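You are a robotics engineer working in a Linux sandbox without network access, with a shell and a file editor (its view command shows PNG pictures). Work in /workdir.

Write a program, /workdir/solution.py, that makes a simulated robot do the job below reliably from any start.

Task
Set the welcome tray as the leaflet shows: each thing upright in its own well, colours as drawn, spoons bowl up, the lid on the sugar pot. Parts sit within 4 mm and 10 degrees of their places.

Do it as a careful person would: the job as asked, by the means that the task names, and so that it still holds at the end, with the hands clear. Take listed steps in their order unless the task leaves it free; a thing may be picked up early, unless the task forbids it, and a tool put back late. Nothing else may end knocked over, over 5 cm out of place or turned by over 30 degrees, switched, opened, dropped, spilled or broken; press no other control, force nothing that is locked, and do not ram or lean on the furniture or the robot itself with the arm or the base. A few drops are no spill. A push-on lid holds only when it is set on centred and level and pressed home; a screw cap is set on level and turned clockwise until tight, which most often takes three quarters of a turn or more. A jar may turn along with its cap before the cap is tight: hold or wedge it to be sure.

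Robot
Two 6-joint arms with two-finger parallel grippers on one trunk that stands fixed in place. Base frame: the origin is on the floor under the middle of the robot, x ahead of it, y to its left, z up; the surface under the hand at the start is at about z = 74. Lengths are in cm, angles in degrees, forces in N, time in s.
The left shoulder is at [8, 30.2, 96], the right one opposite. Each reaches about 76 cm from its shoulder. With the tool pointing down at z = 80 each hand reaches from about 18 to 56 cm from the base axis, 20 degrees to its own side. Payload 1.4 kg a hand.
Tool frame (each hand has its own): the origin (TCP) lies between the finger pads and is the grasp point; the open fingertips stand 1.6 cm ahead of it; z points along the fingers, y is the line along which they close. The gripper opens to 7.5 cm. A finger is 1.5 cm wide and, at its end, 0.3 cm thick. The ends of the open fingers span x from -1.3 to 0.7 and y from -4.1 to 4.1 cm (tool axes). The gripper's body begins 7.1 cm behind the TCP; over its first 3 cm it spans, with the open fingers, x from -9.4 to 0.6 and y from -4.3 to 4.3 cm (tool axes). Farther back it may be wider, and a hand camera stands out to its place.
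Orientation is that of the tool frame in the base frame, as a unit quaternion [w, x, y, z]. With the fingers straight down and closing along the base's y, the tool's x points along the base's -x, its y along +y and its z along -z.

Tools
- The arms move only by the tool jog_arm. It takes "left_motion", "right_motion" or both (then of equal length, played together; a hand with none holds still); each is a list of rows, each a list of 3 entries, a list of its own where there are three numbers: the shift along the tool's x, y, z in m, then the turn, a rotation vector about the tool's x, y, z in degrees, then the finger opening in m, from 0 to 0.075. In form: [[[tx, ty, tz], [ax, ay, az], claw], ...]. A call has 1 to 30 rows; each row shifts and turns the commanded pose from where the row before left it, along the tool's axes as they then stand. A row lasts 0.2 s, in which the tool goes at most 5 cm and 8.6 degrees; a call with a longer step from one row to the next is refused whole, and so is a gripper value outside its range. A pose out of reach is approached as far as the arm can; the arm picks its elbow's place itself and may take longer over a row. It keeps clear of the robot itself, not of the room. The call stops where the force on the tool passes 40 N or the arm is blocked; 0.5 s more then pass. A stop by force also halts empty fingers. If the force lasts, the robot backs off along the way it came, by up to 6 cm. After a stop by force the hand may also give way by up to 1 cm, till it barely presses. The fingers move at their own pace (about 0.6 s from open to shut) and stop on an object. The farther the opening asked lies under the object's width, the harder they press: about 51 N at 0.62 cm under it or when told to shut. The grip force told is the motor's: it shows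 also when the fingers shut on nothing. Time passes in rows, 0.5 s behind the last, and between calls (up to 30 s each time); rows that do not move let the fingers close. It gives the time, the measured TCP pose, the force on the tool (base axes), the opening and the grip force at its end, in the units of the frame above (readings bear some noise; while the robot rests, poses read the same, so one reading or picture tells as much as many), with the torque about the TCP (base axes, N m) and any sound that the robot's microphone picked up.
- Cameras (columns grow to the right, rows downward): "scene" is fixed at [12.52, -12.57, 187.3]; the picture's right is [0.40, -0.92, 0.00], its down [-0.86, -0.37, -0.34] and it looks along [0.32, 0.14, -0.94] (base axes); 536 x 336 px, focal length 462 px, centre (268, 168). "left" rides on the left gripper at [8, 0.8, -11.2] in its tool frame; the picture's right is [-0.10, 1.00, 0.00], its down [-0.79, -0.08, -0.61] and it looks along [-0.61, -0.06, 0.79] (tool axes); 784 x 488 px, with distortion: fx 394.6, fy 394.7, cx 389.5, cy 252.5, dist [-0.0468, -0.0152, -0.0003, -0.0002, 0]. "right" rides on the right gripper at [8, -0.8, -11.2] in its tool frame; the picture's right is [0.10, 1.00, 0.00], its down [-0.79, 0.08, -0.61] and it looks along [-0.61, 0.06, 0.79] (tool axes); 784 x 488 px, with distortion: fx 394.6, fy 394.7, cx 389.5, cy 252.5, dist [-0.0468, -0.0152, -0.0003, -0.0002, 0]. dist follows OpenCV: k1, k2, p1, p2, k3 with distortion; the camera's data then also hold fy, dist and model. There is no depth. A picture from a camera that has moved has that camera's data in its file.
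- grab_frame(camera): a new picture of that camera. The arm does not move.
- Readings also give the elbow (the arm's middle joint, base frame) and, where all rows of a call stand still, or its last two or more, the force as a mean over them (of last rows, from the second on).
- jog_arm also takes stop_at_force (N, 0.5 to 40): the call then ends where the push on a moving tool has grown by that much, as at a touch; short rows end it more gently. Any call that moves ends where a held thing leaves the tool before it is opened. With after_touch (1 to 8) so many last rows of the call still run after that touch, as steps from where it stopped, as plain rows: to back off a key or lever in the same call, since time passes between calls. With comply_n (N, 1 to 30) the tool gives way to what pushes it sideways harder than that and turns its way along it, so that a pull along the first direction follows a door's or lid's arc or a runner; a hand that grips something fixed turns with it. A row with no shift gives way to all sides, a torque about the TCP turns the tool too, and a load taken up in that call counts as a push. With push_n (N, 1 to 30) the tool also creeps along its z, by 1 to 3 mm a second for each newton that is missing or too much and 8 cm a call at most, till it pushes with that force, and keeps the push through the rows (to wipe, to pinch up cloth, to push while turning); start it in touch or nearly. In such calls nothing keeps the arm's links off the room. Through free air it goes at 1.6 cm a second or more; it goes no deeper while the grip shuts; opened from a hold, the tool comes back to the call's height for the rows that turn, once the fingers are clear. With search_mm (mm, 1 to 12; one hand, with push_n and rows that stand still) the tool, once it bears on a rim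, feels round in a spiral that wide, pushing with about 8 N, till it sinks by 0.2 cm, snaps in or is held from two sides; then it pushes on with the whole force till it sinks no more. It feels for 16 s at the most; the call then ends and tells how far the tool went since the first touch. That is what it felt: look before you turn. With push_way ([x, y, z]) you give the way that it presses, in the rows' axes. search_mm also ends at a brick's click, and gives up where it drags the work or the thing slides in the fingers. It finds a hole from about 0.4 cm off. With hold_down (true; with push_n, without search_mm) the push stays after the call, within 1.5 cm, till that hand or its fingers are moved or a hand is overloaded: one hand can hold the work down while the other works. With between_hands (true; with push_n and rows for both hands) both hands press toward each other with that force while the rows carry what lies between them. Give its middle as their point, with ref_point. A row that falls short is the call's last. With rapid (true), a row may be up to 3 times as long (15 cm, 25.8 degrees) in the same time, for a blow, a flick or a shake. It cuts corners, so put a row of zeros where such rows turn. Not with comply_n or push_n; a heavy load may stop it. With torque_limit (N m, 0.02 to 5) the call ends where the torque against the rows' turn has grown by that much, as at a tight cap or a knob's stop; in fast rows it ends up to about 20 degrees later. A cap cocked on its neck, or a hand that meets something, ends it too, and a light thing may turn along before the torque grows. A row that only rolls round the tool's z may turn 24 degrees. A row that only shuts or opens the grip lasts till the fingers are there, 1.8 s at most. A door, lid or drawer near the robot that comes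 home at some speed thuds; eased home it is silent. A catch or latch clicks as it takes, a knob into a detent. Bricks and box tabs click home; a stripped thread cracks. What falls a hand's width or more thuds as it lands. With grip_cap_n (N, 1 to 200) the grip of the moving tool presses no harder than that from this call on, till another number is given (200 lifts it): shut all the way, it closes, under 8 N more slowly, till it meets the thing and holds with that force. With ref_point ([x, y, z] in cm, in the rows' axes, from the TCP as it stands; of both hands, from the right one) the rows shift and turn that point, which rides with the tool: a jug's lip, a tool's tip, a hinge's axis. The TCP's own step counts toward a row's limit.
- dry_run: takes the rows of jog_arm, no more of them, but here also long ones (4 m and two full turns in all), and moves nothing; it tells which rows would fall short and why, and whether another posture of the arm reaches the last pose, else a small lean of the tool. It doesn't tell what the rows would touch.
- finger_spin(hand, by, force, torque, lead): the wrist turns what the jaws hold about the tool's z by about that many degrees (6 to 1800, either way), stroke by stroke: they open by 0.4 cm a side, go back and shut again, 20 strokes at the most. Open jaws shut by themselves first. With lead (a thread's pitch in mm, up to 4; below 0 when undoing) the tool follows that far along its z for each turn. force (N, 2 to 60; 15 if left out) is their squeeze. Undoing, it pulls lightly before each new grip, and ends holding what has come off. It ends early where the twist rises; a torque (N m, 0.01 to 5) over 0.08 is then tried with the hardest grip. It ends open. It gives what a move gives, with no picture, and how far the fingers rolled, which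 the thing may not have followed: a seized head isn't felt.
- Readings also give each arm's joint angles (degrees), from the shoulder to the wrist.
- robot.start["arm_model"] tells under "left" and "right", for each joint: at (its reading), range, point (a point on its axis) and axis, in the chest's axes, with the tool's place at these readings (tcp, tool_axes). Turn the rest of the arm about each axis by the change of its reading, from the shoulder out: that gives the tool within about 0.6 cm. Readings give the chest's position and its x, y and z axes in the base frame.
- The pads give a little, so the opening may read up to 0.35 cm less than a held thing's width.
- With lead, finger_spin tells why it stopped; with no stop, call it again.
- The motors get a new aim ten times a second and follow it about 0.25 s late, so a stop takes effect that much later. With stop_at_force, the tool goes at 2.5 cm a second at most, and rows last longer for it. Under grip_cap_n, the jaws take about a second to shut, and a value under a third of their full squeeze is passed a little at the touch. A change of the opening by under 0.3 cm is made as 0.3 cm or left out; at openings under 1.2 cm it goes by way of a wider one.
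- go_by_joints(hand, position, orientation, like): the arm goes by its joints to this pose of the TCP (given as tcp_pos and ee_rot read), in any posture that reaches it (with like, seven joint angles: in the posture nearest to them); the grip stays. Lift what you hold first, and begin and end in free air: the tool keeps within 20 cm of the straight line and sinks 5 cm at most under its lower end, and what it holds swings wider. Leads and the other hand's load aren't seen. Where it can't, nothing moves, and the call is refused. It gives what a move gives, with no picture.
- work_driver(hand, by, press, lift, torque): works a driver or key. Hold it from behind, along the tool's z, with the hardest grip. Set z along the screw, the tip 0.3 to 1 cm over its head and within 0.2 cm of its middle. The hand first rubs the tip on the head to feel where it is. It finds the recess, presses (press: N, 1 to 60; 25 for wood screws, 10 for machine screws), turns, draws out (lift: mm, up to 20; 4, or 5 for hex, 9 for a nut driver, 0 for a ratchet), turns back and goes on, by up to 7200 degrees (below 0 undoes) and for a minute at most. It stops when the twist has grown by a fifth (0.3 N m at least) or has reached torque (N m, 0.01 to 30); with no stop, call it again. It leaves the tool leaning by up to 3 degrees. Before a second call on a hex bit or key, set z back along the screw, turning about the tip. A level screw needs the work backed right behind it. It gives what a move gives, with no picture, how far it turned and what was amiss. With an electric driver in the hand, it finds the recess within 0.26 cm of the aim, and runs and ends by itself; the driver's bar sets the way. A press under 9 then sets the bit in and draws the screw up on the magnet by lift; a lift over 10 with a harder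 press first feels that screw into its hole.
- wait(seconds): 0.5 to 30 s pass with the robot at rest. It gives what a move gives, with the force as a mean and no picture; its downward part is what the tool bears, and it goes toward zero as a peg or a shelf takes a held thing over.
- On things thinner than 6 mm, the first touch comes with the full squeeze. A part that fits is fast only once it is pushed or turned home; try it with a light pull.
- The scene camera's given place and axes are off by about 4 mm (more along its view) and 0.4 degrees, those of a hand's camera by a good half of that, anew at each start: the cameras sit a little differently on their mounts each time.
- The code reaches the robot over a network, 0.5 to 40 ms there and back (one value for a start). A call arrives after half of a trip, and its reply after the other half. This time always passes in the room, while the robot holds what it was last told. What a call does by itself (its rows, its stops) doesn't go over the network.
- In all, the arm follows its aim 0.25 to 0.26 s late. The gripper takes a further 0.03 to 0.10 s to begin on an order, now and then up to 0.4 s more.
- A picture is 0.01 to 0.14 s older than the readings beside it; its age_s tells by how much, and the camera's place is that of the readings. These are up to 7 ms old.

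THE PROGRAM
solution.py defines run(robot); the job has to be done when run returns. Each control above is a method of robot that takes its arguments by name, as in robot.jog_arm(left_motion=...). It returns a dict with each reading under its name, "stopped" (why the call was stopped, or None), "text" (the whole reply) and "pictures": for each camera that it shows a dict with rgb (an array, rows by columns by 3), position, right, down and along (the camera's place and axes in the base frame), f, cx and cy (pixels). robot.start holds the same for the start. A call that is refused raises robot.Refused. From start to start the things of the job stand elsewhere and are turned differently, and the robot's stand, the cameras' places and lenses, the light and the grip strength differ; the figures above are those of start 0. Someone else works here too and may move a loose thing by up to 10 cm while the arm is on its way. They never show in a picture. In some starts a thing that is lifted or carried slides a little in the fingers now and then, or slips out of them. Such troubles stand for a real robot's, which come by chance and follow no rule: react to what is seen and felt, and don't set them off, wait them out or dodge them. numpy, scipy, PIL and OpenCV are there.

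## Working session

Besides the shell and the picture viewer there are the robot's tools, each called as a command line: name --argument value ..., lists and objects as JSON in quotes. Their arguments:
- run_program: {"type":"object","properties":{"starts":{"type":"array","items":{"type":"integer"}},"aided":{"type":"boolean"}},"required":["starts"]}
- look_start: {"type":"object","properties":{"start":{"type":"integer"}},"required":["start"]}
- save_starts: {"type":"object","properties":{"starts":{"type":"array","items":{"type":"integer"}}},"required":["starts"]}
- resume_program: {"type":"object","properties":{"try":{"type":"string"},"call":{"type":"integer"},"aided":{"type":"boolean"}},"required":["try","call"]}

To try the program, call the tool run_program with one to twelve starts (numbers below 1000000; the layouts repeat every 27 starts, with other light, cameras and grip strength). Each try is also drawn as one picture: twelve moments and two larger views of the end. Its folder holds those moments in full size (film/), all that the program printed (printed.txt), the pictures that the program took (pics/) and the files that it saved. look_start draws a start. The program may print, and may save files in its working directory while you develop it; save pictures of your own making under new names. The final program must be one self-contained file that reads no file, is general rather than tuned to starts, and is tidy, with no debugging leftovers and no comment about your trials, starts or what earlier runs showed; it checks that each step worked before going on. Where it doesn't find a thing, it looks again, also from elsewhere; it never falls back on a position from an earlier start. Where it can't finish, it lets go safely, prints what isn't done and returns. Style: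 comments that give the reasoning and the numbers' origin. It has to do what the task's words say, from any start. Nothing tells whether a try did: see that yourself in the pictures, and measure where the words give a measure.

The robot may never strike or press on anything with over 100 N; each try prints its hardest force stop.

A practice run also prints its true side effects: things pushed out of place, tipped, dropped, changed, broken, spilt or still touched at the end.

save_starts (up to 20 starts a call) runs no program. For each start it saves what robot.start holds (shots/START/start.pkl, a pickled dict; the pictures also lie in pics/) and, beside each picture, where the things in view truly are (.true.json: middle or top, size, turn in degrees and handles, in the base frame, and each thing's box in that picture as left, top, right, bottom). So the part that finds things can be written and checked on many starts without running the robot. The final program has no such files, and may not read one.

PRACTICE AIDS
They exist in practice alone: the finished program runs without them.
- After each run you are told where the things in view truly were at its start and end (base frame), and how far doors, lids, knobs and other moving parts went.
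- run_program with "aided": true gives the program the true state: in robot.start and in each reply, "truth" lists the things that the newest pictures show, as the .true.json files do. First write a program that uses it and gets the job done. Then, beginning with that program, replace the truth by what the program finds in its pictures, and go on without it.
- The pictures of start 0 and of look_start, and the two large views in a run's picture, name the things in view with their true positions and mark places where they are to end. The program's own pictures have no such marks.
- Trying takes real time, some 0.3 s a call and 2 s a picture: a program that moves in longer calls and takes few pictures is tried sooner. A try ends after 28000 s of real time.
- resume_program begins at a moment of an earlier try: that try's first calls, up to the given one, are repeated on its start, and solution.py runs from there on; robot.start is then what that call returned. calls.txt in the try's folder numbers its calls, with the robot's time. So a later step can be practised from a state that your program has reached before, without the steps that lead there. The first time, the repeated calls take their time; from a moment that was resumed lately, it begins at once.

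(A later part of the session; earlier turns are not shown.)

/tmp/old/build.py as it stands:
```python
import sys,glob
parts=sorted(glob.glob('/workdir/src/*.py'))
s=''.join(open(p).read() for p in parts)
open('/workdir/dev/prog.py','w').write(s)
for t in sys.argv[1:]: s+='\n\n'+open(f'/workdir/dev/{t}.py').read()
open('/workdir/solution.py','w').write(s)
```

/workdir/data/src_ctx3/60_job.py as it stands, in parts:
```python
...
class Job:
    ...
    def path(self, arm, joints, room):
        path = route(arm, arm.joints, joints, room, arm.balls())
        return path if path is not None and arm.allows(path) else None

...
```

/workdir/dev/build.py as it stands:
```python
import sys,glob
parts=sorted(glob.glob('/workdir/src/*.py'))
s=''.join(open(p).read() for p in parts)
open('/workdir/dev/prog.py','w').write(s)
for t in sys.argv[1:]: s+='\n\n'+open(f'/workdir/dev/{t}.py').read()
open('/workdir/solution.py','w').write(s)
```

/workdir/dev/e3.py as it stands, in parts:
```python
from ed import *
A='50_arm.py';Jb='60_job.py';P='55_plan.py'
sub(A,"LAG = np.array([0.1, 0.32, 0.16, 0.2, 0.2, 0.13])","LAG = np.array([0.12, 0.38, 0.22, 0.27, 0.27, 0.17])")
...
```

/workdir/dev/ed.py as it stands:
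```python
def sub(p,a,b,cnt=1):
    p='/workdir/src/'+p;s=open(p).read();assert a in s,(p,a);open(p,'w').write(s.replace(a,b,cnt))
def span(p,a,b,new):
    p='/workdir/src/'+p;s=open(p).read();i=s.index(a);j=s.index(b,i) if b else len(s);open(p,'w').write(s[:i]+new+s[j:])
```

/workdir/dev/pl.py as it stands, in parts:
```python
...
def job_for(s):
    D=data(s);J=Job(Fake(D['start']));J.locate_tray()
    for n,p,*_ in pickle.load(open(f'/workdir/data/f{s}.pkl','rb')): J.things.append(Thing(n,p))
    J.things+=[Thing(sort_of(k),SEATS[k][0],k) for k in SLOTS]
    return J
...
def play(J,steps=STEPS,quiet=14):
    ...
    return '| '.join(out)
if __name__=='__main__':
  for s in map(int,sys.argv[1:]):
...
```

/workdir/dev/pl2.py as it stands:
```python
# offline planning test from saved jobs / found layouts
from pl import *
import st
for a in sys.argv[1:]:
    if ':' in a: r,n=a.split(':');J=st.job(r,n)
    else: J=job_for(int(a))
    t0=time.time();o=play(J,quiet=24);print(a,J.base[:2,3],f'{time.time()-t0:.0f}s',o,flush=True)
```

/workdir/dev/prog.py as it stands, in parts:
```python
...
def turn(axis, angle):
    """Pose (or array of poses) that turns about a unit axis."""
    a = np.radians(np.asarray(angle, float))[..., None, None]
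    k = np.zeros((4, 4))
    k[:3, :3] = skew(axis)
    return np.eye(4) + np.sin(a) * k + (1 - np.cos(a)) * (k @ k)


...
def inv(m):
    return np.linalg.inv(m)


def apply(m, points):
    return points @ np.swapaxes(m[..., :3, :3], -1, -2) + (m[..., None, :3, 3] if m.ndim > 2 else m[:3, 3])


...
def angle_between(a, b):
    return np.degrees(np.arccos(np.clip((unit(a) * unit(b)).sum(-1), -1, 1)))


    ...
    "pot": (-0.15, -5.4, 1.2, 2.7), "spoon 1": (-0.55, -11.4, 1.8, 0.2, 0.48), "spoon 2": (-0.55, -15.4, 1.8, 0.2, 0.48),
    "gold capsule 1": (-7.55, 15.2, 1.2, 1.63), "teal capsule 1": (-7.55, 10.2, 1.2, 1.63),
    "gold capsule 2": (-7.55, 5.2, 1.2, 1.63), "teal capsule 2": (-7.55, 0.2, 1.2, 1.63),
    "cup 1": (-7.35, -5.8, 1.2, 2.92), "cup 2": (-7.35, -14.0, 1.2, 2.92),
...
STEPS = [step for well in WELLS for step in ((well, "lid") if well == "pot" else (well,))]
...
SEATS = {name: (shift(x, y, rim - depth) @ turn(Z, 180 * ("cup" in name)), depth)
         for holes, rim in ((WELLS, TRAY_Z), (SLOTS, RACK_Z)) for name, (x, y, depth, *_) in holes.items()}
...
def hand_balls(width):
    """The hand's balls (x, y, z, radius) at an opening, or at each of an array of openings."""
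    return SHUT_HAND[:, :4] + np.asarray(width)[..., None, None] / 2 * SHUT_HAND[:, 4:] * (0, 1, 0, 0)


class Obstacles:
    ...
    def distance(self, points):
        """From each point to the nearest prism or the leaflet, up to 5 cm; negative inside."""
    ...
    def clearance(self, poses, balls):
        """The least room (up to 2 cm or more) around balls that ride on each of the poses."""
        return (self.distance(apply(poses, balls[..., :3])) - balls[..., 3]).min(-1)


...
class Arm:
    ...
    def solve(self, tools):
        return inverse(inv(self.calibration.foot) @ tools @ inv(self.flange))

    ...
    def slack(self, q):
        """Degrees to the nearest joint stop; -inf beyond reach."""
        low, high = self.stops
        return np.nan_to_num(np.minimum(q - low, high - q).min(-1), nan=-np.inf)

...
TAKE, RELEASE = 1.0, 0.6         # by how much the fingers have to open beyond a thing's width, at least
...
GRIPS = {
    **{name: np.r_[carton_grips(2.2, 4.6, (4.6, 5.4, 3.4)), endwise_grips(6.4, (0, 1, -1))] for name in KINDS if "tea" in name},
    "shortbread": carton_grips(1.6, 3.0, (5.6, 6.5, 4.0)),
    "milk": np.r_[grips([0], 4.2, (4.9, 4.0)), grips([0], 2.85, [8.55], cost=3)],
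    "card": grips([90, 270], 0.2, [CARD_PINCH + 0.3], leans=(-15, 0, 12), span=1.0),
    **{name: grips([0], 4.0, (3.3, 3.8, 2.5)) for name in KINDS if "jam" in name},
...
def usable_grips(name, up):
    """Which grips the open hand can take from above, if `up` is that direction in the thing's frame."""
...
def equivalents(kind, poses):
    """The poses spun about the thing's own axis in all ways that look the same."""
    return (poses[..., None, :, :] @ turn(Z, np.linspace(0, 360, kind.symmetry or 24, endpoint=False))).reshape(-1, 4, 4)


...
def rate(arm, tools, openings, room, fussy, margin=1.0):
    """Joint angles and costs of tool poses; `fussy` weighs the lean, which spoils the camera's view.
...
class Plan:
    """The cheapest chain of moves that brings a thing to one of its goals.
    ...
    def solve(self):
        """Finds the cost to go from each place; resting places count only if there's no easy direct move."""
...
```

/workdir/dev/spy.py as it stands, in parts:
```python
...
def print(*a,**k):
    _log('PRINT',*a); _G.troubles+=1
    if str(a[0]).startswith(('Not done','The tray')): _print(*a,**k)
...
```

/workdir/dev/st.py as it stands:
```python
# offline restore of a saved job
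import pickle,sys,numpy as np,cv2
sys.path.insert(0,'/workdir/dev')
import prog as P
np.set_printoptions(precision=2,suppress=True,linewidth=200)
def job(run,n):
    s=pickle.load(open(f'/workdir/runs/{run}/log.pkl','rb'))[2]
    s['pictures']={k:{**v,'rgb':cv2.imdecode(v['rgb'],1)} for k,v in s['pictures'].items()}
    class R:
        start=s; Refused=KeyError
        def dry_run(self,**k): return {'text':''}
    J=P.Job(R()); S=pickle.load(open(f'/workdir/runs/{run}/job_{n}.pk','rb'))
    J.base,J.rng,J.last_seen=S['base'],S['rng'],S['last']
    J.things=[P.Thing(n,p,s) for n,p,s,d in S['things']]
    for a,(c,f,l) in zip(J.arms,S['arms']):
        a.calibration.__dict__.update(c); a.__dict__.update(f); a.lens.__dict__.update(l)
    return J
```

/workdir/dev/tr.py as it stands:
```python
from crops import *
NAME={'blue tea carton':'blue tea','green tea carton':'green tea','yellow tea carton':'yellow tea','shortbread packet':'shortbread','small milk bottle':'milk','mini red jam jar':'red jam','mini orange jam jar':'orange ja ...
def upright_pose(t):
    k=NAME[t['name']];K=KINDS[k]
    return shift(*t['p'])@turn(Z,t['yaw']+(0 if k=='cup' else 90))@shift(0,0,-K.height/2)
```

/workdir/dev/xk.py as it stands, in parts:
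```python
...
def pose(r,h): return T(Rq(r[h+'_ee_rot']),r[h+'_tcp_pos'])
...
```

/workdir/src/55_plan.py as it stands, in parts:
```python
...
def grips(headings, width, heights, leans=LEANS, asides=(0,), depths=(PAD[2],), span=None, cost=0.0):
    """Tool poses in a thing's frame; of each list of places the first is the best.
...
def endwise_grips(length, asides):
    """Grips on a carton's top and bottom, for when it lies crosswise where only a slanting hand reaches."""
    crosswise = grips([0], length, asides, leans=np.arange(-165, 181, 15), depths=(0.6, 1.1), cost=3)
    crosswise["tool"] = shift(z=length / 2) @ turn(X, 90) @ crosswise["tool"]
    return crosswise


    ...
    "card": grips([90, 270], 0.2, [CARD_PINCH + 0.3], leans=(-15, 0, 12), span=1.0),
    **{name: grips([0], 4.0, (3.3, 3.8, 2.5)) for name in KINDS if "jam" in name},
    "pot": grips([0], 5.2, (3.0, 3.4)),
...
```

```bash
cd /workdir/dev; export OMP_NUM_THREADS=1; cat > why.py <<'E'
from pl import *
import st
np.set_printoptions(precision=2,suppress=True,linewidth=200)
def why(J,th,step,arms=(0,1)):
    print(th.name,th.centre,'base',apply(inv(J.base),th.centre),'axis',th.pose[:3,2],'x',th.pose[:3,0])
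    room=J.room(th);G=GRIPS[th.name]
    poses=equivalents(th.kind,th.pose)
    us=np.array([usable_grips(th.name,tuple((p[2,:3]*25).round()+0.0)) for p in poses])
    pi,gi=np.nonzero(us);tools=poses[pi]@G['tool'][gi];op=G['span'][gi]+TAKE
    for a in [J.arms[k] for k in arms]:
        q=a.solve(tools);sl=a.slack(q);gap=room.clearance(tools,hand_balls(op));_,c=rate(a,tools,op,room,np.ones(len(tools)))
        print(a.name,'usable',len(pi),'slack ok',(sl>1.5).sum(),'gap ok',(gap>.17).sum(),'both',np.isfinite(c).sum())
        for k in np.argsort(-np.minimum(sl/10,gap))[:6]:
            b=hand_balls(op[k]);d=room.distance(apply(tools[k],b[:,:3]))-b[:,3]
            print('   ',q[k].round(),f'slack {sl[k]:.1f} gap {gap[k]:.2f} c {c[k]:.1f} ball',b[d.argmin()],apply(tools[k],b[d.argmin(),:3]),'toolz',tools[k][:3,2],'lean',angle_between(-G['tool'][gi[k]][:3,2],Z).round(),G['width'][gi[k]])
    p=Plan(th,[SEATS[step][0]],step,J.arms,room,[]);print('cost',p.cost,'places',len(p.to_go),'finite',np.isfinite(p.to_go).sum())
if __name__=='__main__':
    J=job_for(7);play(J,STEPS[:STEPS.index('teal capsule 2')]);why(J,[t for t in J.things if t.name=='teal capsule' and not t.seat][0],'teal capsule 2',[1])
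    J=job_for(17);play(J,STEPS[:STEPS.index('red jam')]);why(J,[t for t in J.things if t.name=='red jam'][0],'red jam',[1])
E
python why.py; grep -E "found (red|orange) jam|PICK (red|orange)|PRINT" ../runs/034_start1[78]/log.txt | cut -c1-220
```

```text
teal capsule [-24.6   34.81  75.5 ] base [19.6  27.23 75.5 ] axis [-0.  0. -1.] x [0.07 1.   0.  ]
left usable 864 slack ok 370 gap ok 22 both 22
    [ -1.  36.  39.  44.  -6. -11.] slack 41.3 gap 0.68 c 5.6 ball [-9.6 -4.7 -5.   0. ] [-12.71  32.37  75.88] toolz [-0.49 -0.1  -0.87] lean 150.0 3.4
    [-8. 37. 38. 45. -2. -4.] slack 40.1 gap 0.68 c 5.6 ball [-9.6 -4.7 -5.   0. ] [-13.75  29.38  75.88] toolz [-0.5   0.03 -0.87] lean 150.0 3.4
    [-15.  37.  38.  45.   2.   3.] slack 40.1 gap 0.66 c 5.7 ball [-2.21  2.9  -0.7   0.  ] [-21.17  36.7   75.85] toolz [-0.47  0.16 -0.87] lean 150.0 3.4
    [  6.  35.  42.  41. -10. -18.] slack 41.9 gap 0.63 c 5.7 ball [-1.75 -2.8   0.    0.  ] [-21.67  33.13  75.47] toolz [-0.45 -0.22 -0.87] lean 150.0 3.4
    [-22.  36.  39.  44.   6.  10.] slack 41.2 gap 0.46 c 6.5 ball [-1.75  2.8   0.    0.  ] [-21.47  36.08  75.48] toolz [-0.42  0.28 -0.87] lean 150.0 3.4
    [ 13.  33.  46.  38. -14. -25.] slack 38.1 gap 0.36 c 7.2 ball [-1.75 -2.8   0.    0.  ] [-21.33  33.95  75.48] toolz [-0.38 -0.33 -0.87] lean 150.0 3.4
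cost inf places 250 finite 249
red jam [ 9.9  47.74 75.99] base [64.11 40.05 75.99] axis [ 0.06 -1.   -0.  ] x [-0.03 -0.   -1.  ]
left usable 291 slack ok 37 gap ok 61 both 0
    [  6.  59. -17.  20.  -1.  92.] slack 25.6 gap -0.22 c inf ball [-0.4 -2.8  1.6  0. ] [ 7.94 47.12 73.78] toolz [ 0.47  0.03 -0.88] lean 90.0 4.0
    [ 15.  62. -23.  23.  -6. -79.] slack 32.2 gap -0.22 c inf ball [0.7 2.8 1.6 0. ] [ 7.98 46.43 73.78] toolz [ 0.47  0.03 -0.88] lean 90.0 4.0
    [  5.  59. -17.  20.  -1.  92.] slack 26.4 gap -0.22 c inf ball [-0.4 -2.8  1.6  0. ] [ 7.99 46.33 73.78] toolz [ 0.47  0.03 -0.88] lean 90.0 4.0
    [  4.  59. -17.  20.  -1.  91.] slack 26.9 gap -0.22 c inf ball [-0.4 -2.8  1.6  0. ] [ 8.02 45.83 73.78] toolz [ 0.47  0.03 -0.88] lean 90.0 4.0
    [ 14.  61. -22.  23.  -5. -80.] slack 33.0 gap -0.22 c inf ball [0.7 2.8 1.6 0. ] [ 8.03 45.63 73.78] toolz [ 0.47  0.03 -0.88] lean 90.0 4.0
    [ 14.  61. -21.  22.  -5. -81.] slack 33.5 gap -0.22 c inf ball [0.7 2.8 1.6 0. ] [ 8.06 45.13 73.78] toolz [ 0.47  0.03 -0.88] lean 90.0 4.0
cost inf places 216 finite 215
../runs/034_start17/log.txt:  84  found orange jam  [-13.73  24.4   77.41] c0.69 s0.73 err[-0.08  0.03  0.01] tilt 0/0
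../runs/034_start17/log.txt:  84  found red jam  [10.12 47.67 75.99] c0.44 s0.54 err[ 0.17  0.1  -0.01] tilt 90/90
../runs/034_start17/log.txt: 238 PRINT shortbread 1: the shortbread needs another grip
../runs/034_start17/log.txt: 397 PRINT milk: the milk had to be looked at from elsewhere
../runs/034_start17/log.txt: 461 PRINT card: the right arm does not reach there
../runs/034_start17/log.txt: 534 PRINT card: nothing found that can be moved there
../runs/034_start17/log.txt: 595 PRINT card: nothing found that can be moved there
../runs/034_start17/log.txt: 655 PRINT card: nothing found that can be moved there
../runs/034_start17/log.txt: 655 PRINT red jam: nothing found that can be moved there
../runs/034_start17/log.txt: 727 PICK red jam left [ 9.94 47.63 75.96] lean 0 w4.0 site [0.  0.  3.3] [  7.  63. -28.  39.  -2.  98.]
../runs/034_start17/log.txt: 757 PICK red jam left [-18.62  29.56  77.21] lean -35 w4.0 site [0.  0.  3.8] [ 13.  34.  40.  27. -34. -72.]
../runs/034_start17/log.txt: 795 PICK orange jam left [-13.7   24.41  77.4 ] lean 24 w4.0 site [0.  0.  3.8] [-19.  24.  31.  24. -21.  60.]
../runs/034_start17/log.txt: 860 PRINT the left arm does not reach there
../runs/034_start17/log.txt: 861 PRINT the purple jam does not go down there
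../runs/034_start17/log.txt:1337 PRINT card: nothing found that can be moved there
../runs/034_start17/log.txt:1394 PRINT card: nothing found that can be moved there
../runs/034_start17/log.txt:1452 PRINT card: nothing found that can be moved there
../runs/034_start17/log.txt:1466 PRINT card: nothing found that can be moved there
../runs/034_start17/log.txt:1522 PRINT card: nothing found that can be moved there
../runs/034_start17/log.txt:1580 PRINT card: nothing found that can be moved there
../runs/034_start17/log.txt:1596 PRINT Not done: card, pot
../runs/034_start18/log.txt:  84  found red jam  [-7.1  22.07 77.41] c0.85 s0.68 err[-0.05 -0.    0.01] tilt 0/0
../runs/034_start18/log.txt:  84  found orange jam  [-0.91 48.44 75.97] c0.62 s0.71 err[ 0.14  0.07 -0.03] tilt 90/90
../runs/034_start18/log.txt: 430 PICK red jam left [-7.12 22.12 77.41] lean 24 w4.0 site [0.  0.  3.8] [-27.  35.  13.  18.   0.  -2.]
../runs/034_start18/log.txt: 459 PRINT the left arm does not reach there
../runs/034_start18/log.txt: 460 PRINT the red jam does not go down there
../runs/034_start18/log.txt: 481 PICK red jam left [-3.55 29.56 77.42] lean 24 w4.0 site [0.  0.  3.8] [-17.  36.  11.  19.   2.  -4.]
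../runs/034_start18/log.txt: 510 PRINT the left arm does not reach there
../runs/034_start18/log.txt: 511 PRINT the red jam does not go down there
../runs/034_start18/log.txt: 532 PICK red jam left [-3.48 29.49 77.41] lean 24 w4.0 site [0.  0.  3.8] [-16.  37.  11.  20.  -5.  10.]
../runs/034_start18/log.txt: 562 PRINT the left arm does not reach there
../runs/034_start18/log.txt: 563 PRINT the red jam does not go down there
../runs/034_start18/log.txt: 584 PICK red jam left [-3.63 29.52 77.41] lean 24 w4.0 site [0.  0.  3.8] [-18.  37.  10.  20.   7. -17.]
../runs/034_start18/log.txt: 613 PRINT the left arm does not reach there
../runs/034_start18/log.txt: 614 PRINT the red jam does not go down there
../runs/034_start18/log.txt: 635 PICK red jam left [-3.48 29.46 77.41] lean 24 w4.0 site [0.  0.  3.8] [-15.  38.   9.  22. -10.  24.]
../runs/034_start18/log.txt: 665 PRINT the left arm does not reach there
../runs/034_start18/log.txt: 666 PRINT the red jam does not go down there
../runs/034_start18/log.txt: 687 PICK red jam left [-3.63 29.65 77.41] lean 24 w4.0 site [0.  0.  3.8] [-19.  39.   7.  26.  15. -36.]
../runs/034_start18/log.txt: 716 PRINT the left arm does not reach there
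../runs/034_start18/log.txt: 717 PRINT the red jam does not go down there
../runs/034_start18/log.txt: 738 PICK red jam left [-3.6  29.48 77.41] lean 24 w4.0 site [0.  0.  3.8] [-14.  39.   6.  27. -16.  40.]
../runs/034_start18/log.txt: 768 PRINT the left arm does not reach there
../runs/034_start18/log.txt: 769 PRINT the red jam does not go down there
../runs/034_start18/log.txt: 798 PICK red jam left [-3.38 29.46 77.39] lean 24 w4.0 site [0.  0.  3.8] [-20.  41.   4.  31.  18. -47.]
../runs/034_start18/log.txt: 837 PRINT the left arm does not reach there
../runs/034_start18/log.txt: 838 PRINT the red jam does not go down there
```

```bash
cd /workdir/dev; export OMP_NUM_THREADS=1; cat > /tmp/e1.py <<'E'
from ed import *
sub('55_plan.py','''crosswise = grips([0], length, asides, leans=np.arange(-165, 181, 15), depths=(0.6, 1.1), cost=3)''','''crosswise = grips([0, 180], length, asides, leans=np.arange(0, 180, 15), depths=(0.6, 1.1), cost=3)''')
sub('55_plan.py','''grips([0], 4.0, (3.3, 3.8, 2.5)) for''','''grips([0], 4.0, (3.3, 3.8, 2.5), depths=(0.6, 1.1)) for''')
E
PYTHONPATH=.:$PYTHONPATH python /tmp/e1.py; python build.py rec spy; cat > /tmp/t.py <<'E'
import sys;sys.path.insert(0,'/workdir/dev')
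from why import *
J=job_for(17);play(J,STEPS[:STEPS.index('red jam')]);th=[t for t in J.things if t.name=='red jam'][0];p0=th.pose
for s in (0,4,8,12):
    th.pose=p0@turn(Z,s);t=time.time();print(s,Plan(th,[SEATS['red jam'][0]],'red jam',J.arms,J.room(th),[]).cost,time.time()-t)
E
python /tmp/t.py; python pl2.py 15 037_start21:84 3
```

```text
0 40.00134557904049 4.704280138015747
4 35.89674809981975 3.939846992492676
8 37.160512418556046 3.6770005226135254
12 38.231044015196744 3.3064186573028564
15 [-43.82   7.52] 26s green tea: L30>30[60] L-28>62[36] L24>24[11] | gold capsule 2: R41>-36[43] L56>-28[22] 
037_start21:84 [-53.1   8.4] 16s green tea: L30>30[67] R0>-0[40] R-35>55[26] | yellow tea: L36>36[27] R36>36[15] | card: R12>12[43] 
3 [-43.01   2.6 ] 11s green tea: L30>30[32] R-35>55[21] | shortbread 2: L-35>55[27] 
```

```bash
cd /workdir/dev; python build.py rec spy; tail -3 ../solution.py; ls ../runs | tail -4; cat sm.py
```

```text
    for a,(c,f,l) in zip(J.arms,S['arms']):
        a.calibration.__dict__.update(c); a.__dict__.update(f); a.lens.__dict__.update(l); a.reply=_G.R.start
    return S['step']
036_start17
037_start21
037_start24
037_start9
# one line per step ; -q: only steps with something odd
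import sys,re,glob
def rd(r): return r if '/' in r else '/workdir/runs/'+r if 'start' in r else sorted(glob.glob(f'/workdir/runs/*_start{r}'))[-1]
quiet='-q' in sys.argv
for r in [a for a in sys.argv[1:] if a!='-q']:
    t=open(rd(r)+'/log.txt').read();print('##',rd(r).split('/')[-1],t.strip().split('\n')[-1])
    B=re.split(r'\n(?= *\d+ ===== )',t)
    for l in B[0].split('\n'):
        if re.search('PRINT|Error|SEARCHED|RECONS',l): print(l)
    for b in B[1:]:
        L=b.split('\n');o=[L[0].replace('===== ','').split(' cpu')[0].strip()+':'];st=0;odd=False;last=''
        for i,l in enumerate(L[1:]):
            if 'PICK' in l:
                m=re.search(r'PICK (.*) (left|right).*lean (\S+) w(\S+)',l);o.append(('' if m[1] in o[0] else f'({m[1]})')+f'{m[2][0].upper()}{m[3]}w{m[4]}')
            elif ' stir' in l: st+=1
            elif ' PUT' in l: st=0;o.append('>'+re.search(r'lean (\S+)',l)[1]+('' if re.search(r'\] (1\.\d|0\.\d) lean',l) else 'spot'))
            elif ' DOWN' in l:
                o.append('*'*st+('' if 'True' in l else l.split()[2]));odd|=st>1 or 'True' not in l;st=0
                c=[x for x in L[i+1:i+9] if 'confirm' in x];last=c[0] if c else ''
            elif 'SLID' in l: o.append('slid');odd=True
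            elif 'PRINT' in l: o.append('*'*st+'!'+l.split('PRINT')[1].split(':',1)[-1]+';');st=0;odd|='tray is set' not in l
            elif 'RECONS' in l: o.append('~'+l.split('RECONSIDERED')[1]+';');odd=True
            elif 'REFUSED' in l: o.append('r')
            elif 'SEARCHED' in l: o.append('S'+l.split('missing')[1].replace(' []',''))
            elif 'Error' in l or 'ABORT' in l: o.append(l);odd=True
        if last: o.append(re.sub(r'\[[^\]]*\] ?(?=err)','',re.split(r'(?=True|False|None)',last)[1]).replace('  ',' '));odd|='True' not in last
        if odd or not quiet: print(' '.join(x for x in o if x))
```

run_program --starts '[7,15,17,18]' --aided true

```text
start 7: the program ran to its end; ended at 1524 s after 1003 calls; force stops 0; side effects: none; picture: runs/038_start7/film.png
truly, at the start (base frame, cm): blue tea carton middle [52.8, 27.4, 78.4], turned -59.0 degrees; green tea carton middle [43.6, 25.1, 78.4], turned -61.0 degrees; yellow tea carton middle [51.6, 20.8, 78.4], turned 179.0 degrees; shortbread packet middle [45.9, 35.4, 79.0], turned 34.0 degrees; shortbread packet middle [35.2, 42.1, 74.8], turned -169.0 degrees; small milk bottle middle [45.1, 15.2, 79.8], turned 38.0 degrees; mini red jam jar middle [26.9, -0.6, 77.4], turned -137.0 degrees; mini orange jam jar middle [37.2, 18.1, 77.4], turned -88.0 degrees; mini purple jam jar middle [37.6, 26.7, 77.4], turned -29.0 degrees; gold coffee capsule middle [29.6, 30.1, 76.7], turned 171.0 degrees; teal coffee capsule middle [18.8, 27.3, 75.5], turned -78.0 degrees; gold coffee capsule middle [26.2, 39.0, 75.6], turned 180.0 degrees; teal coffee capsule middle [30.0, 23.7, 76.7], turned 95.0 degrees; blue rimmed cup middle [25.8, -15.4, 78.1], turned 169.0 degrees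; coffee spoon middle [52.4, -30.2, 80.9], turned -90.0 degrees; blue rimmed cup middle [23.4, -45.4, 78.1], turned 123.0 degrees
truly, at the end (base frame, cm): blue tea carton middle [49.3, 6.7, 79.0], turned -90.0 degrees; green tea carton middle [49.3, 0.9, 79.0], turned -90.0 degrees; yellow tea carton middle [49.2, -5.0, 79.0], turned 90.0 degrees; shortbread packet middle [49.3, -11.2, 79.6], turned 90.0 degrees; shortbread packet middle [49.3, -15.6, 79.6], turned 90.0 degrees; small milk bottle middle [49.3, -21.6, 80.4], turned 15.0 degrees; mini red jam jar middle [42.5, 6.8, 78.2], turned -103.0 degrees; mini orange jam jar middle [42.5, 0.5, 78.2], turned -94.0 degrees; mini purple jam jar middle [42.5, -5.7, 78.2], turned -138.0 degrees; gold coffee capsule middle [35.8, 7.7, 77.7], turned -146.0 degrees; teal coffee capsule middle [18.8, 27.3, 75.5], turned -78.0 degrees; gold coffee capsule middle [35.7, -2.4, 77.7], turned -11.0 degrees; teal coffee capsule middle [35.6, 2.6, 77.7], turned -13.0 degrees; blue rimmed cup middle [34.9, -13.4, 79.1], turned -179.0 degrees; coffee spoon middle [42.8, -18.9, 81.0], turned -90.0 degrees; blue rimmed cup middle [34.9, -21.5, 79.1], turned -180.0 degrees
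Not done: teal capsule 2

start 15: the program ran to its end; ended at 1682 s after 1196 calls; force stops 0; side effects: none; picture: runs/038_start15/film.png
truly, at the start (base frame, cm): blue tea carton middle [51.5, 15.9, 78.4], turned -90.0 degrees; green tea carton middle [56.2, 40.7, 75.1], turned 173.0 degrees; yellow tea carton middle [51.5, 23.7, 78.4], turned -90.0 degrees; shortbread packet middle [31.2, 31.3, 79.0], turned -5.0 degrees; shortbread packet middle [32.2, 23.5, 79.0], turned 72.0 degrees; small milk bottle middle [43.5, 17.0, 79.8], turned -90.0 degrees; mini red jam jar middle [26.9, 2.5, 77.4], turned -107.0 degrees; mini orange jam jar middle [25.8, 24.8, 77.4], turned -72.0 degrees; mini purple jam jar middle [33.1, 14.7, 77.4], turned -165.0 degrees; gold coffee capsule middle [37.6, 34.8, 76.7], turned 143.0 degrees; teal coffee capsule middle [22.8, 8.8, 76.7], turned 15.0 degrees; gold coffee capsule middle [46.5, 24.7, 76.7], turned -34.0 degrees; teal coffee capsule middle [26.5, 16.6, 76.7], turned -90.0 degrees; blue rimmed cup middle [20.3, -13.2, 77.5], turned -120.0 degrees; coffee spoon middle [52.4, -30.2, 80.9], turned -90.0 degrees; blue rimmed cup middle [27.2, -46.4, 78.1], turned 133.0 degrees
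truly, at the end (base frame, cm): blue tea carton middle [49.2, 6.6, 79.0], turned -90.0 degrees; green tea carton middle [49.3, 0.8, 79.0], turned 90.0 degrees; yellow tea carton middle [49.3, -4.9, 79.0], turned -90.0 degrees; shortbread packet middle [49.2, -15.5, 79.6], turned -90.0 degrees; shortbread packet middle [49.3, -11.1, 79.6], turned 90.0 degrees; small milk bottle middle [49.2, -21.7, 80.4], turned -98.0 degrees; mini red jam jar middle [42.4, 6.8, 78.2], turned 105.0 degrees; mini orange jam jar middle [42.4, 0.5, 78.2], turned -15.0 degrees; mini purple jam jar middle [42.5, -5.7, 78.2], turned 164.0 degrees; gold coffee capsule middle [35.7, 7.8, 77.7], turned 108.0 degrees; teal coffee capsule middle [35.7, 2.7, 77.7], turned -86.0 degrees; gold coffee capsule middle [35.5, -2.3, 77.7], turned 106.0 degrees; teal coffee capsule middle [35.6, -7.3, 77.7], turned 162.0 degrees; blue rimmed cup middle [34.9, -21.5, 79.1], turned -180.0 degrees; coffee spoon middle [42.6, -18.9, 81.0], turned -91.0 degrees; blue rimmed cup middle [34.8, -13.2, 79.1], turned 179.0 degrees
The tray is set.

start 17: the program ran to its end; ended at 1662 s after 1110 calls; force stops 0; side effects: none; picture: runs/038_start17/film.png
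truly, at the start (base frame, cm): blue tea carton middle [60.1, 15.0, 78.4], turned 81.0 degrees; green tea carton middle [57.5, 35.1, 78.4], turned 94.0 degrees; yellow tea carton middle [58.4, 28.3, 78.4], turned 151.0 degrees; shortbread packet middle [53.5, 31.0, 79.0], turned -90.0 degrees; shortbread packet middle [50.1, 25.5, 79.0], turned -136.0 degrees; small milk bottle middle [51.4, 15.6, 79.8], turned 124.0 degrees; mini red jam jar middle [63.1, 40.1, 76.0], turned 0.0 degrees; mini orange jam jar middle [39.5, 16.9, 77.4], turned -5.0 degrees; mini purple jam jar middle [46.7, 31.2, 77.4], turned -61.0 degrees; gold coffee capsule middle [41.5, 24.4, 76.7], turned -85.0 degrees; teal coffee capsule middle [29.5, 0.8, 75.5], turned 76.0 degrees; gold coffee capsule middle [35.6, 7.9, 76.7], turned -37.0 degrees; teal coffee capsule middle [35.5, -13.7, 76.7], turned 10.0 degrees; blue rimmed cup middle [31.4, -30.2, 77.9], turned 59.0 degrees; coffee spoon middle [62.4, -30.2, 80.9], turned -90.0 degrees; blue rimmed cup middle [36.3, -44.4, 78.1], turned 93.0 degrees
truly, at the end (base frame, cm): blue tea carton middle [59.3, 6.7, 79.0], turned 90.0 degrees; green tea carton middle [59.3, 1.0, 79.0], turned 90.0 degrees; yellow tea carton middle [59.3, -4.8, 79.0], turned 90.0 degrees; shortbread packet middle [59.2, -11.1, 79.6], turned -90.0 degrees; shortbread packet middle [59.2, -15.4, 79.6], turned 90.0 degrees; small milk bottle middle [59.3, -21.6, 80.4], turned 93.0 degrees; mini red jam jar middle [52.5, 6.7, 78.2], turned -158.0 degrees; mini orange jam jar middle [52.5, 0.5, 78.2], turned -75.0 degrees; mini purple jam jar middle [52.5, -5.7, 78.2], turned -72.0 degrees; gold coffee capsule middle [45.7, 7.6, 77.7], turned -124.0 degrees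; teal coffee capsule middle [45.7, -7.2, 77.7], turned -86.0 degrees; gold coffee capsule middle [45.7, -2.3, 77.7], turned -44.0 degrees; teal coffee capsule middle [45.7, 2.7, 77.7], turned 20.0 degrees; blue rimmed cup middle [44.9, -21.4, 79.1], turned -179.0 degrees; coffee spoon middle [53.0, -18.8, 81.0], turned -90.0 degrees; blue rimmed cup middle [44.8, -13.2, 79.1], turned 179.0 degrees
The tray is set.

start 18: the program ran to its end; ended at 1933 s after 1246 calls; force stops 0; side effects: none; picture: runs/038_start18/film.png
truly, at the start (base frame, cm): blue tea carton middle [63.3, 10.7, 78.4], turned 38.0 degrees; green tea carton middle [61.5, 26.5, 78.4], turned -90.0 degrees; yellow tea carton middle [61.5, 18.7, 78.4], turned -90.0 degrees; shortbread packet middle [40.8, 14.0, 79.0], turned -86.0 degrees; shortbread packet middle [55.6, 21.6, 79.0], turned -166.0 degrees; small milk bottle middle [54.3, 14.2, 79.8], turned 171.0 degrees; mini red jam jar middle [46.1, 9.6, 77.4], turned 46.0 degrees; mini orange jam jar middle [52.1, 35.9, 76.0], turned 1.0 degrees; mini purple jam jar middle [39.6, 29.3, 77.4], turned -126.0 degrees; gold coffee capsule middle [32.9, 30.4, 76.7], turned -116.0 degrees; teal coffee capsule middle [38.1, -10.8, 76.7], turned -96.0 degrees; gold coffee capsule middle [33.2, 17.1, 76.7], turned -150.0 degrees; teal coffee capsule middle [43.2, 21.0, 76.7], turned 8.0 degrees; blue rimmed cup middle [32.9, -34.7, 78.1], turned 141.0 degrees; coffee spoon middle [62.4, -35.2, 80.9], turned -90.0 degrees; blue rimmed cup middle [31.9, -20.7, 78.1], turned -19.0 degrees
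truly, at the end (base frame, cm): blue tea carton middle [53.0, 7.1, 79.0], turned 83.0 degrees; green tea carton middle [52.2, 1.3, 79.0], turned -99.0 degrees; yellow tea carton middle [51.3, -4.4, 79.0], turned 82.0 degrees; shortbread packet middle [50.5, -10.5, 79.6], turned -98.0 degrees; shortbread packet middle [49.8, -14.9, 79.6], turned 82.0 degrees; small milk bottle middle [49.0, -21.0, 80.4], turned 132.0 degrees; mini red jam jar middle [46.3, 8.1, 78.2], turned 51.0 degrees; mini orange jam jar middle [45.4, 2.0, 78.2], turned -34.0 degrees; mini purple jam jar middle [44.5, -4.2, 78.2], turned 120.0 degrees; gold coffee capsule middle [38.6, 0.7, 78.5], turned -159.0 degrees; teal coffee capsule middle [30.1, -2.1, 76.7], turned -104.0 degrees; gold coffee capsule middle [43.8, 17.3, 76.8], turned -104.0 degrees; blue rimmed cup middle [21.7, -25.1, 78.1], turned 133.0 degrees; coffee spoon middle [42.4, -17.2, 81.0], turned -98.0 degrees; blue rimmed cup middle [11.9, -14.8, 7.4], turned -161.0 degrees; coffee spoon middle [50.3, -34.5, 80.9], turned -98.0 degrees
aborted
```

```bash
cd /workdir/dev; python sm.py -q 7 15 17 | cut -c1-400; python sm.py 18 | cut -c1-400
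```

```text
## 038_start7 1003 END cpu 324
  86   RECONSIDERED teal capsule s0.50 c0.49 t180 h62 -> s0.71 c0.45 t84 h-170
271 milk: R36w4.2 ! the milk needs another grip; R36w4.2 >36 True milk c0.52 s0.84 d0.07 err[ 0.04 -0.  0.01] tilt 0/0
711 gold capsule 2: L-38w3.4 >46 ** True gold capsule 2 c0.72 s0.83 d0.11 err[-0.05 0.03 0.01] tilt 1/0
759 teal capsule 2: r r r r r r ! nothing found that can be moved there; ~ teal capsule s0.50 c0.18 t84 h12 -> s0.69 c0.21 t84 h-169; S r r r r r r ! nothing found that can be moved there; ~ teal capsule s0.52 c0.59 t180 h58 -> s0.79 c0.56 t84 h-168; S r r r r r r ! nothing found that can be moved there;
885 teal capsule 2: r r r r r r ! nothing found that can be moved there; ~ teal capsule s0.53 c0.43 t180 h-178 -> s0.74 c0.51 t84 h-169; S r r r r r r ! nothing found that can be moved there; ~ teal capsule s0.49 c0.57 t180 h-7 -> s0.57 c0.56 t84 h-172; S r r r r r r ! nothing found that can be moved there;
943 teal capsule 2: r r r r r r ! nothing found that can be moved there; ~ teal capsule s0.47 c0.38 t180 h-21 -> s0.84 c0.38 t84 h-168; S r r r r r r ! nothing found that can be moved there; ~ teal capsule s0.56 c0.50 t180 h-161 -> s0.73 c0.48 t84 h-170; S r r r r r r ! nothing found that can be moved there; ! teal capsule 2;
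## 038_start15 1196 END cpu 222
562 purple jam: R24w4.0 ~ teal capsule s0.48 c0.80 t0 h122 -> s0.58 c0.80 t84 h104; >24 True purple jam c0.30 s0.69 d0.04 err[-0.01 0.02 -0.01] tilt 1/0
600 pot: R-0w5.2 ! the pot slipped out of the fingers; ~ teal capsule s0.61 c0.52 t84 h94 -> s0.95 c0.49 t0 h104; S R12w5.2 >12 True pot c0.57 s0.67 d0.01 [-0.21 -5.36 78.27] 
961 cup 2: R12w5.7 ! the cup needs another grip; r R12w5.7 ! the cup needs another grip; L10w5.7 ! the fingers met something at the cup; ! the left arm fell short; S r R12w5.7 ! the cup had to be looked at from elsewhere; R12w5.7 ! the cup needs another grip; r r r r R0w5.7 ! the cup needs another grip; R12w5.7 ! the fingers met something at the cup; S R-0w5.7 >-0spot False ! the cup does not go d
## 038_start17 1110 END cpu 236
492 red jam: L-0w4.0 ! the red jam slipped out of the fingers; ~ red jam s0.41 c0.40 t90 h63 -> s0.66 c0.37 t90 h87; S L-15w4.0 >-15spot ~ red jam s0.39 c0.27 t90 h90 -> s0.52 c0.27 t90 h61; L-35w4.0 ~ red jam s0.43 c0.23 t90 h62 -> s0.71 c0.38 t90 h88; ! the red jam needs another grip; L-35w4.0 >55 True red jam c0.34 s0.78 d0.06 err[-0.03 -0.01 -0.01] tilt 0/0
929 teal capsule 2: r r r R-6w3.4 ~ teal capsule s0.60 c0.54 t84 h168 -> s0.66 c0.69 t84 h-7; ! the teal capsule needs another grip; R-22w3.4 ~ teal capsule s0.65 c0.53 t84 h-8 -> s0.73 c0.48 t84 h168; ! the teal capsule needs another grip; r r R9w3.4 >9spot slid None >3spot R-38w3.4 >46 True teal capsule 2 c0.48 s0.88 d0.05 err[-0.04 0.02 -0. ] tilt 0/0
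1060 cup 2: R22w5.7 >-0 ! The tray is set.; None cup 2 c-0.01 s0.54 d0.15 err[-0.07 -0.01 0.24] tilt 1/0
## 038_start18 1246 END cpu 336
84 blue tea: L36w4.6 >36 * True blue tea c0.60 s0.87 d0.11 err[0.05 0.07 0.01] tilt 0/0
122 green tea: L46w4.6 >46 * True green tea c0.37 s0.99 d0.22 err[ 0.07 0.08 -0.01] tilt 0/0
159 yellow tea: L24w4.6 >24spot R24w4.6 >24 True yellow tea c0.52 s0.91 d0.08 err[-0.03 0.09 -0.03] tilt 0/0
228 shortbread 1: R36w3.0 >36 True shortbread 1 c0.62 s0.94 d0.18 err[-0.05 0.06 -0.02] tilt 0/0
264 shortbread 2: L24w1.6 >24spot R24w3.0 >24 slid slid *None >24 * True shortbread 2 c0.60 s0.95 d0.12 err[-0.01 0.06 -0.01] tilt 0/0
359 milk: R46w4.2 >46 True milk c0.13 s0.80 d0.06 err[-0.05 0.05 -0.02] tilt 0/0
396 card: R0w0.2 >30 ! the left arm fell short; r True card c0.03 s0.91 d0.11 [10.59 1.95 81.1 ] 
502 red jam: L24w4.0 ! the red jam slipped out of the fingers; S L24w4.0 >24 True red jam c0.53 s0.73 d0.09 err[-0.06 0.06 -0.03] tilt 1/0
566 orange jam: L-35w4.0 >55 *** True orange jam c0.28 s0.79 d0.11 err[-0.03 0.11 -0.02] tilt 0/0
623 purple jam: L36w4.0 ! the purple jam needs another grip; L36w4.0 >36 True purple jam c0.38 s0.75 d0.03 err[-0.07 0.14 0.03] tilt 1/0
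665 pot: R24w5.2 >24 True pot c0.57 s0.68 d0.09 [-0.06 -5.38 78.25] 
704 lid: R23w1.3 >-15 True lid c0.81 s0.79 d0.29 [-0.04 -5.36 80.88] 
739 spoon 1: R25w2.1 r >25 True spoon 1 c-0.12 s0.72 d0.11 err[-0.07 0.1 -0.03] tilt 1/1
779 spoon 2: R25w2.1 ! the spoon needs another grip; R34w2.1 ! the right arm fell short; ! the right arm fell short; ! the right arm fell short; S ['cup', 'cup'] ! nothing found that can be moved there; S ['cup', 'cup'] ! nothing found that can be moved there; S ['spoon', 'cup', 'cup'] ! nothing found that can be moved there;
1017 gold capsule 1: L0w3.4 >-0 slid None >5spot False ! the gold capsule does not go down there; >2spot slid None ! no way to set the gold capsule down; ! the left arm fell short; S ['cup', 'cup'] L-0w3.4 >-0 slid None >5spot False ! the gold capsule does not go down there; >14spot ~ gold capsule s0.50 c0.60 t0 h-152 -> s0.82 c0.80 t84 h15; L12w3.4 ! the fingers shut at 4.0 cm on the gold capsule
```

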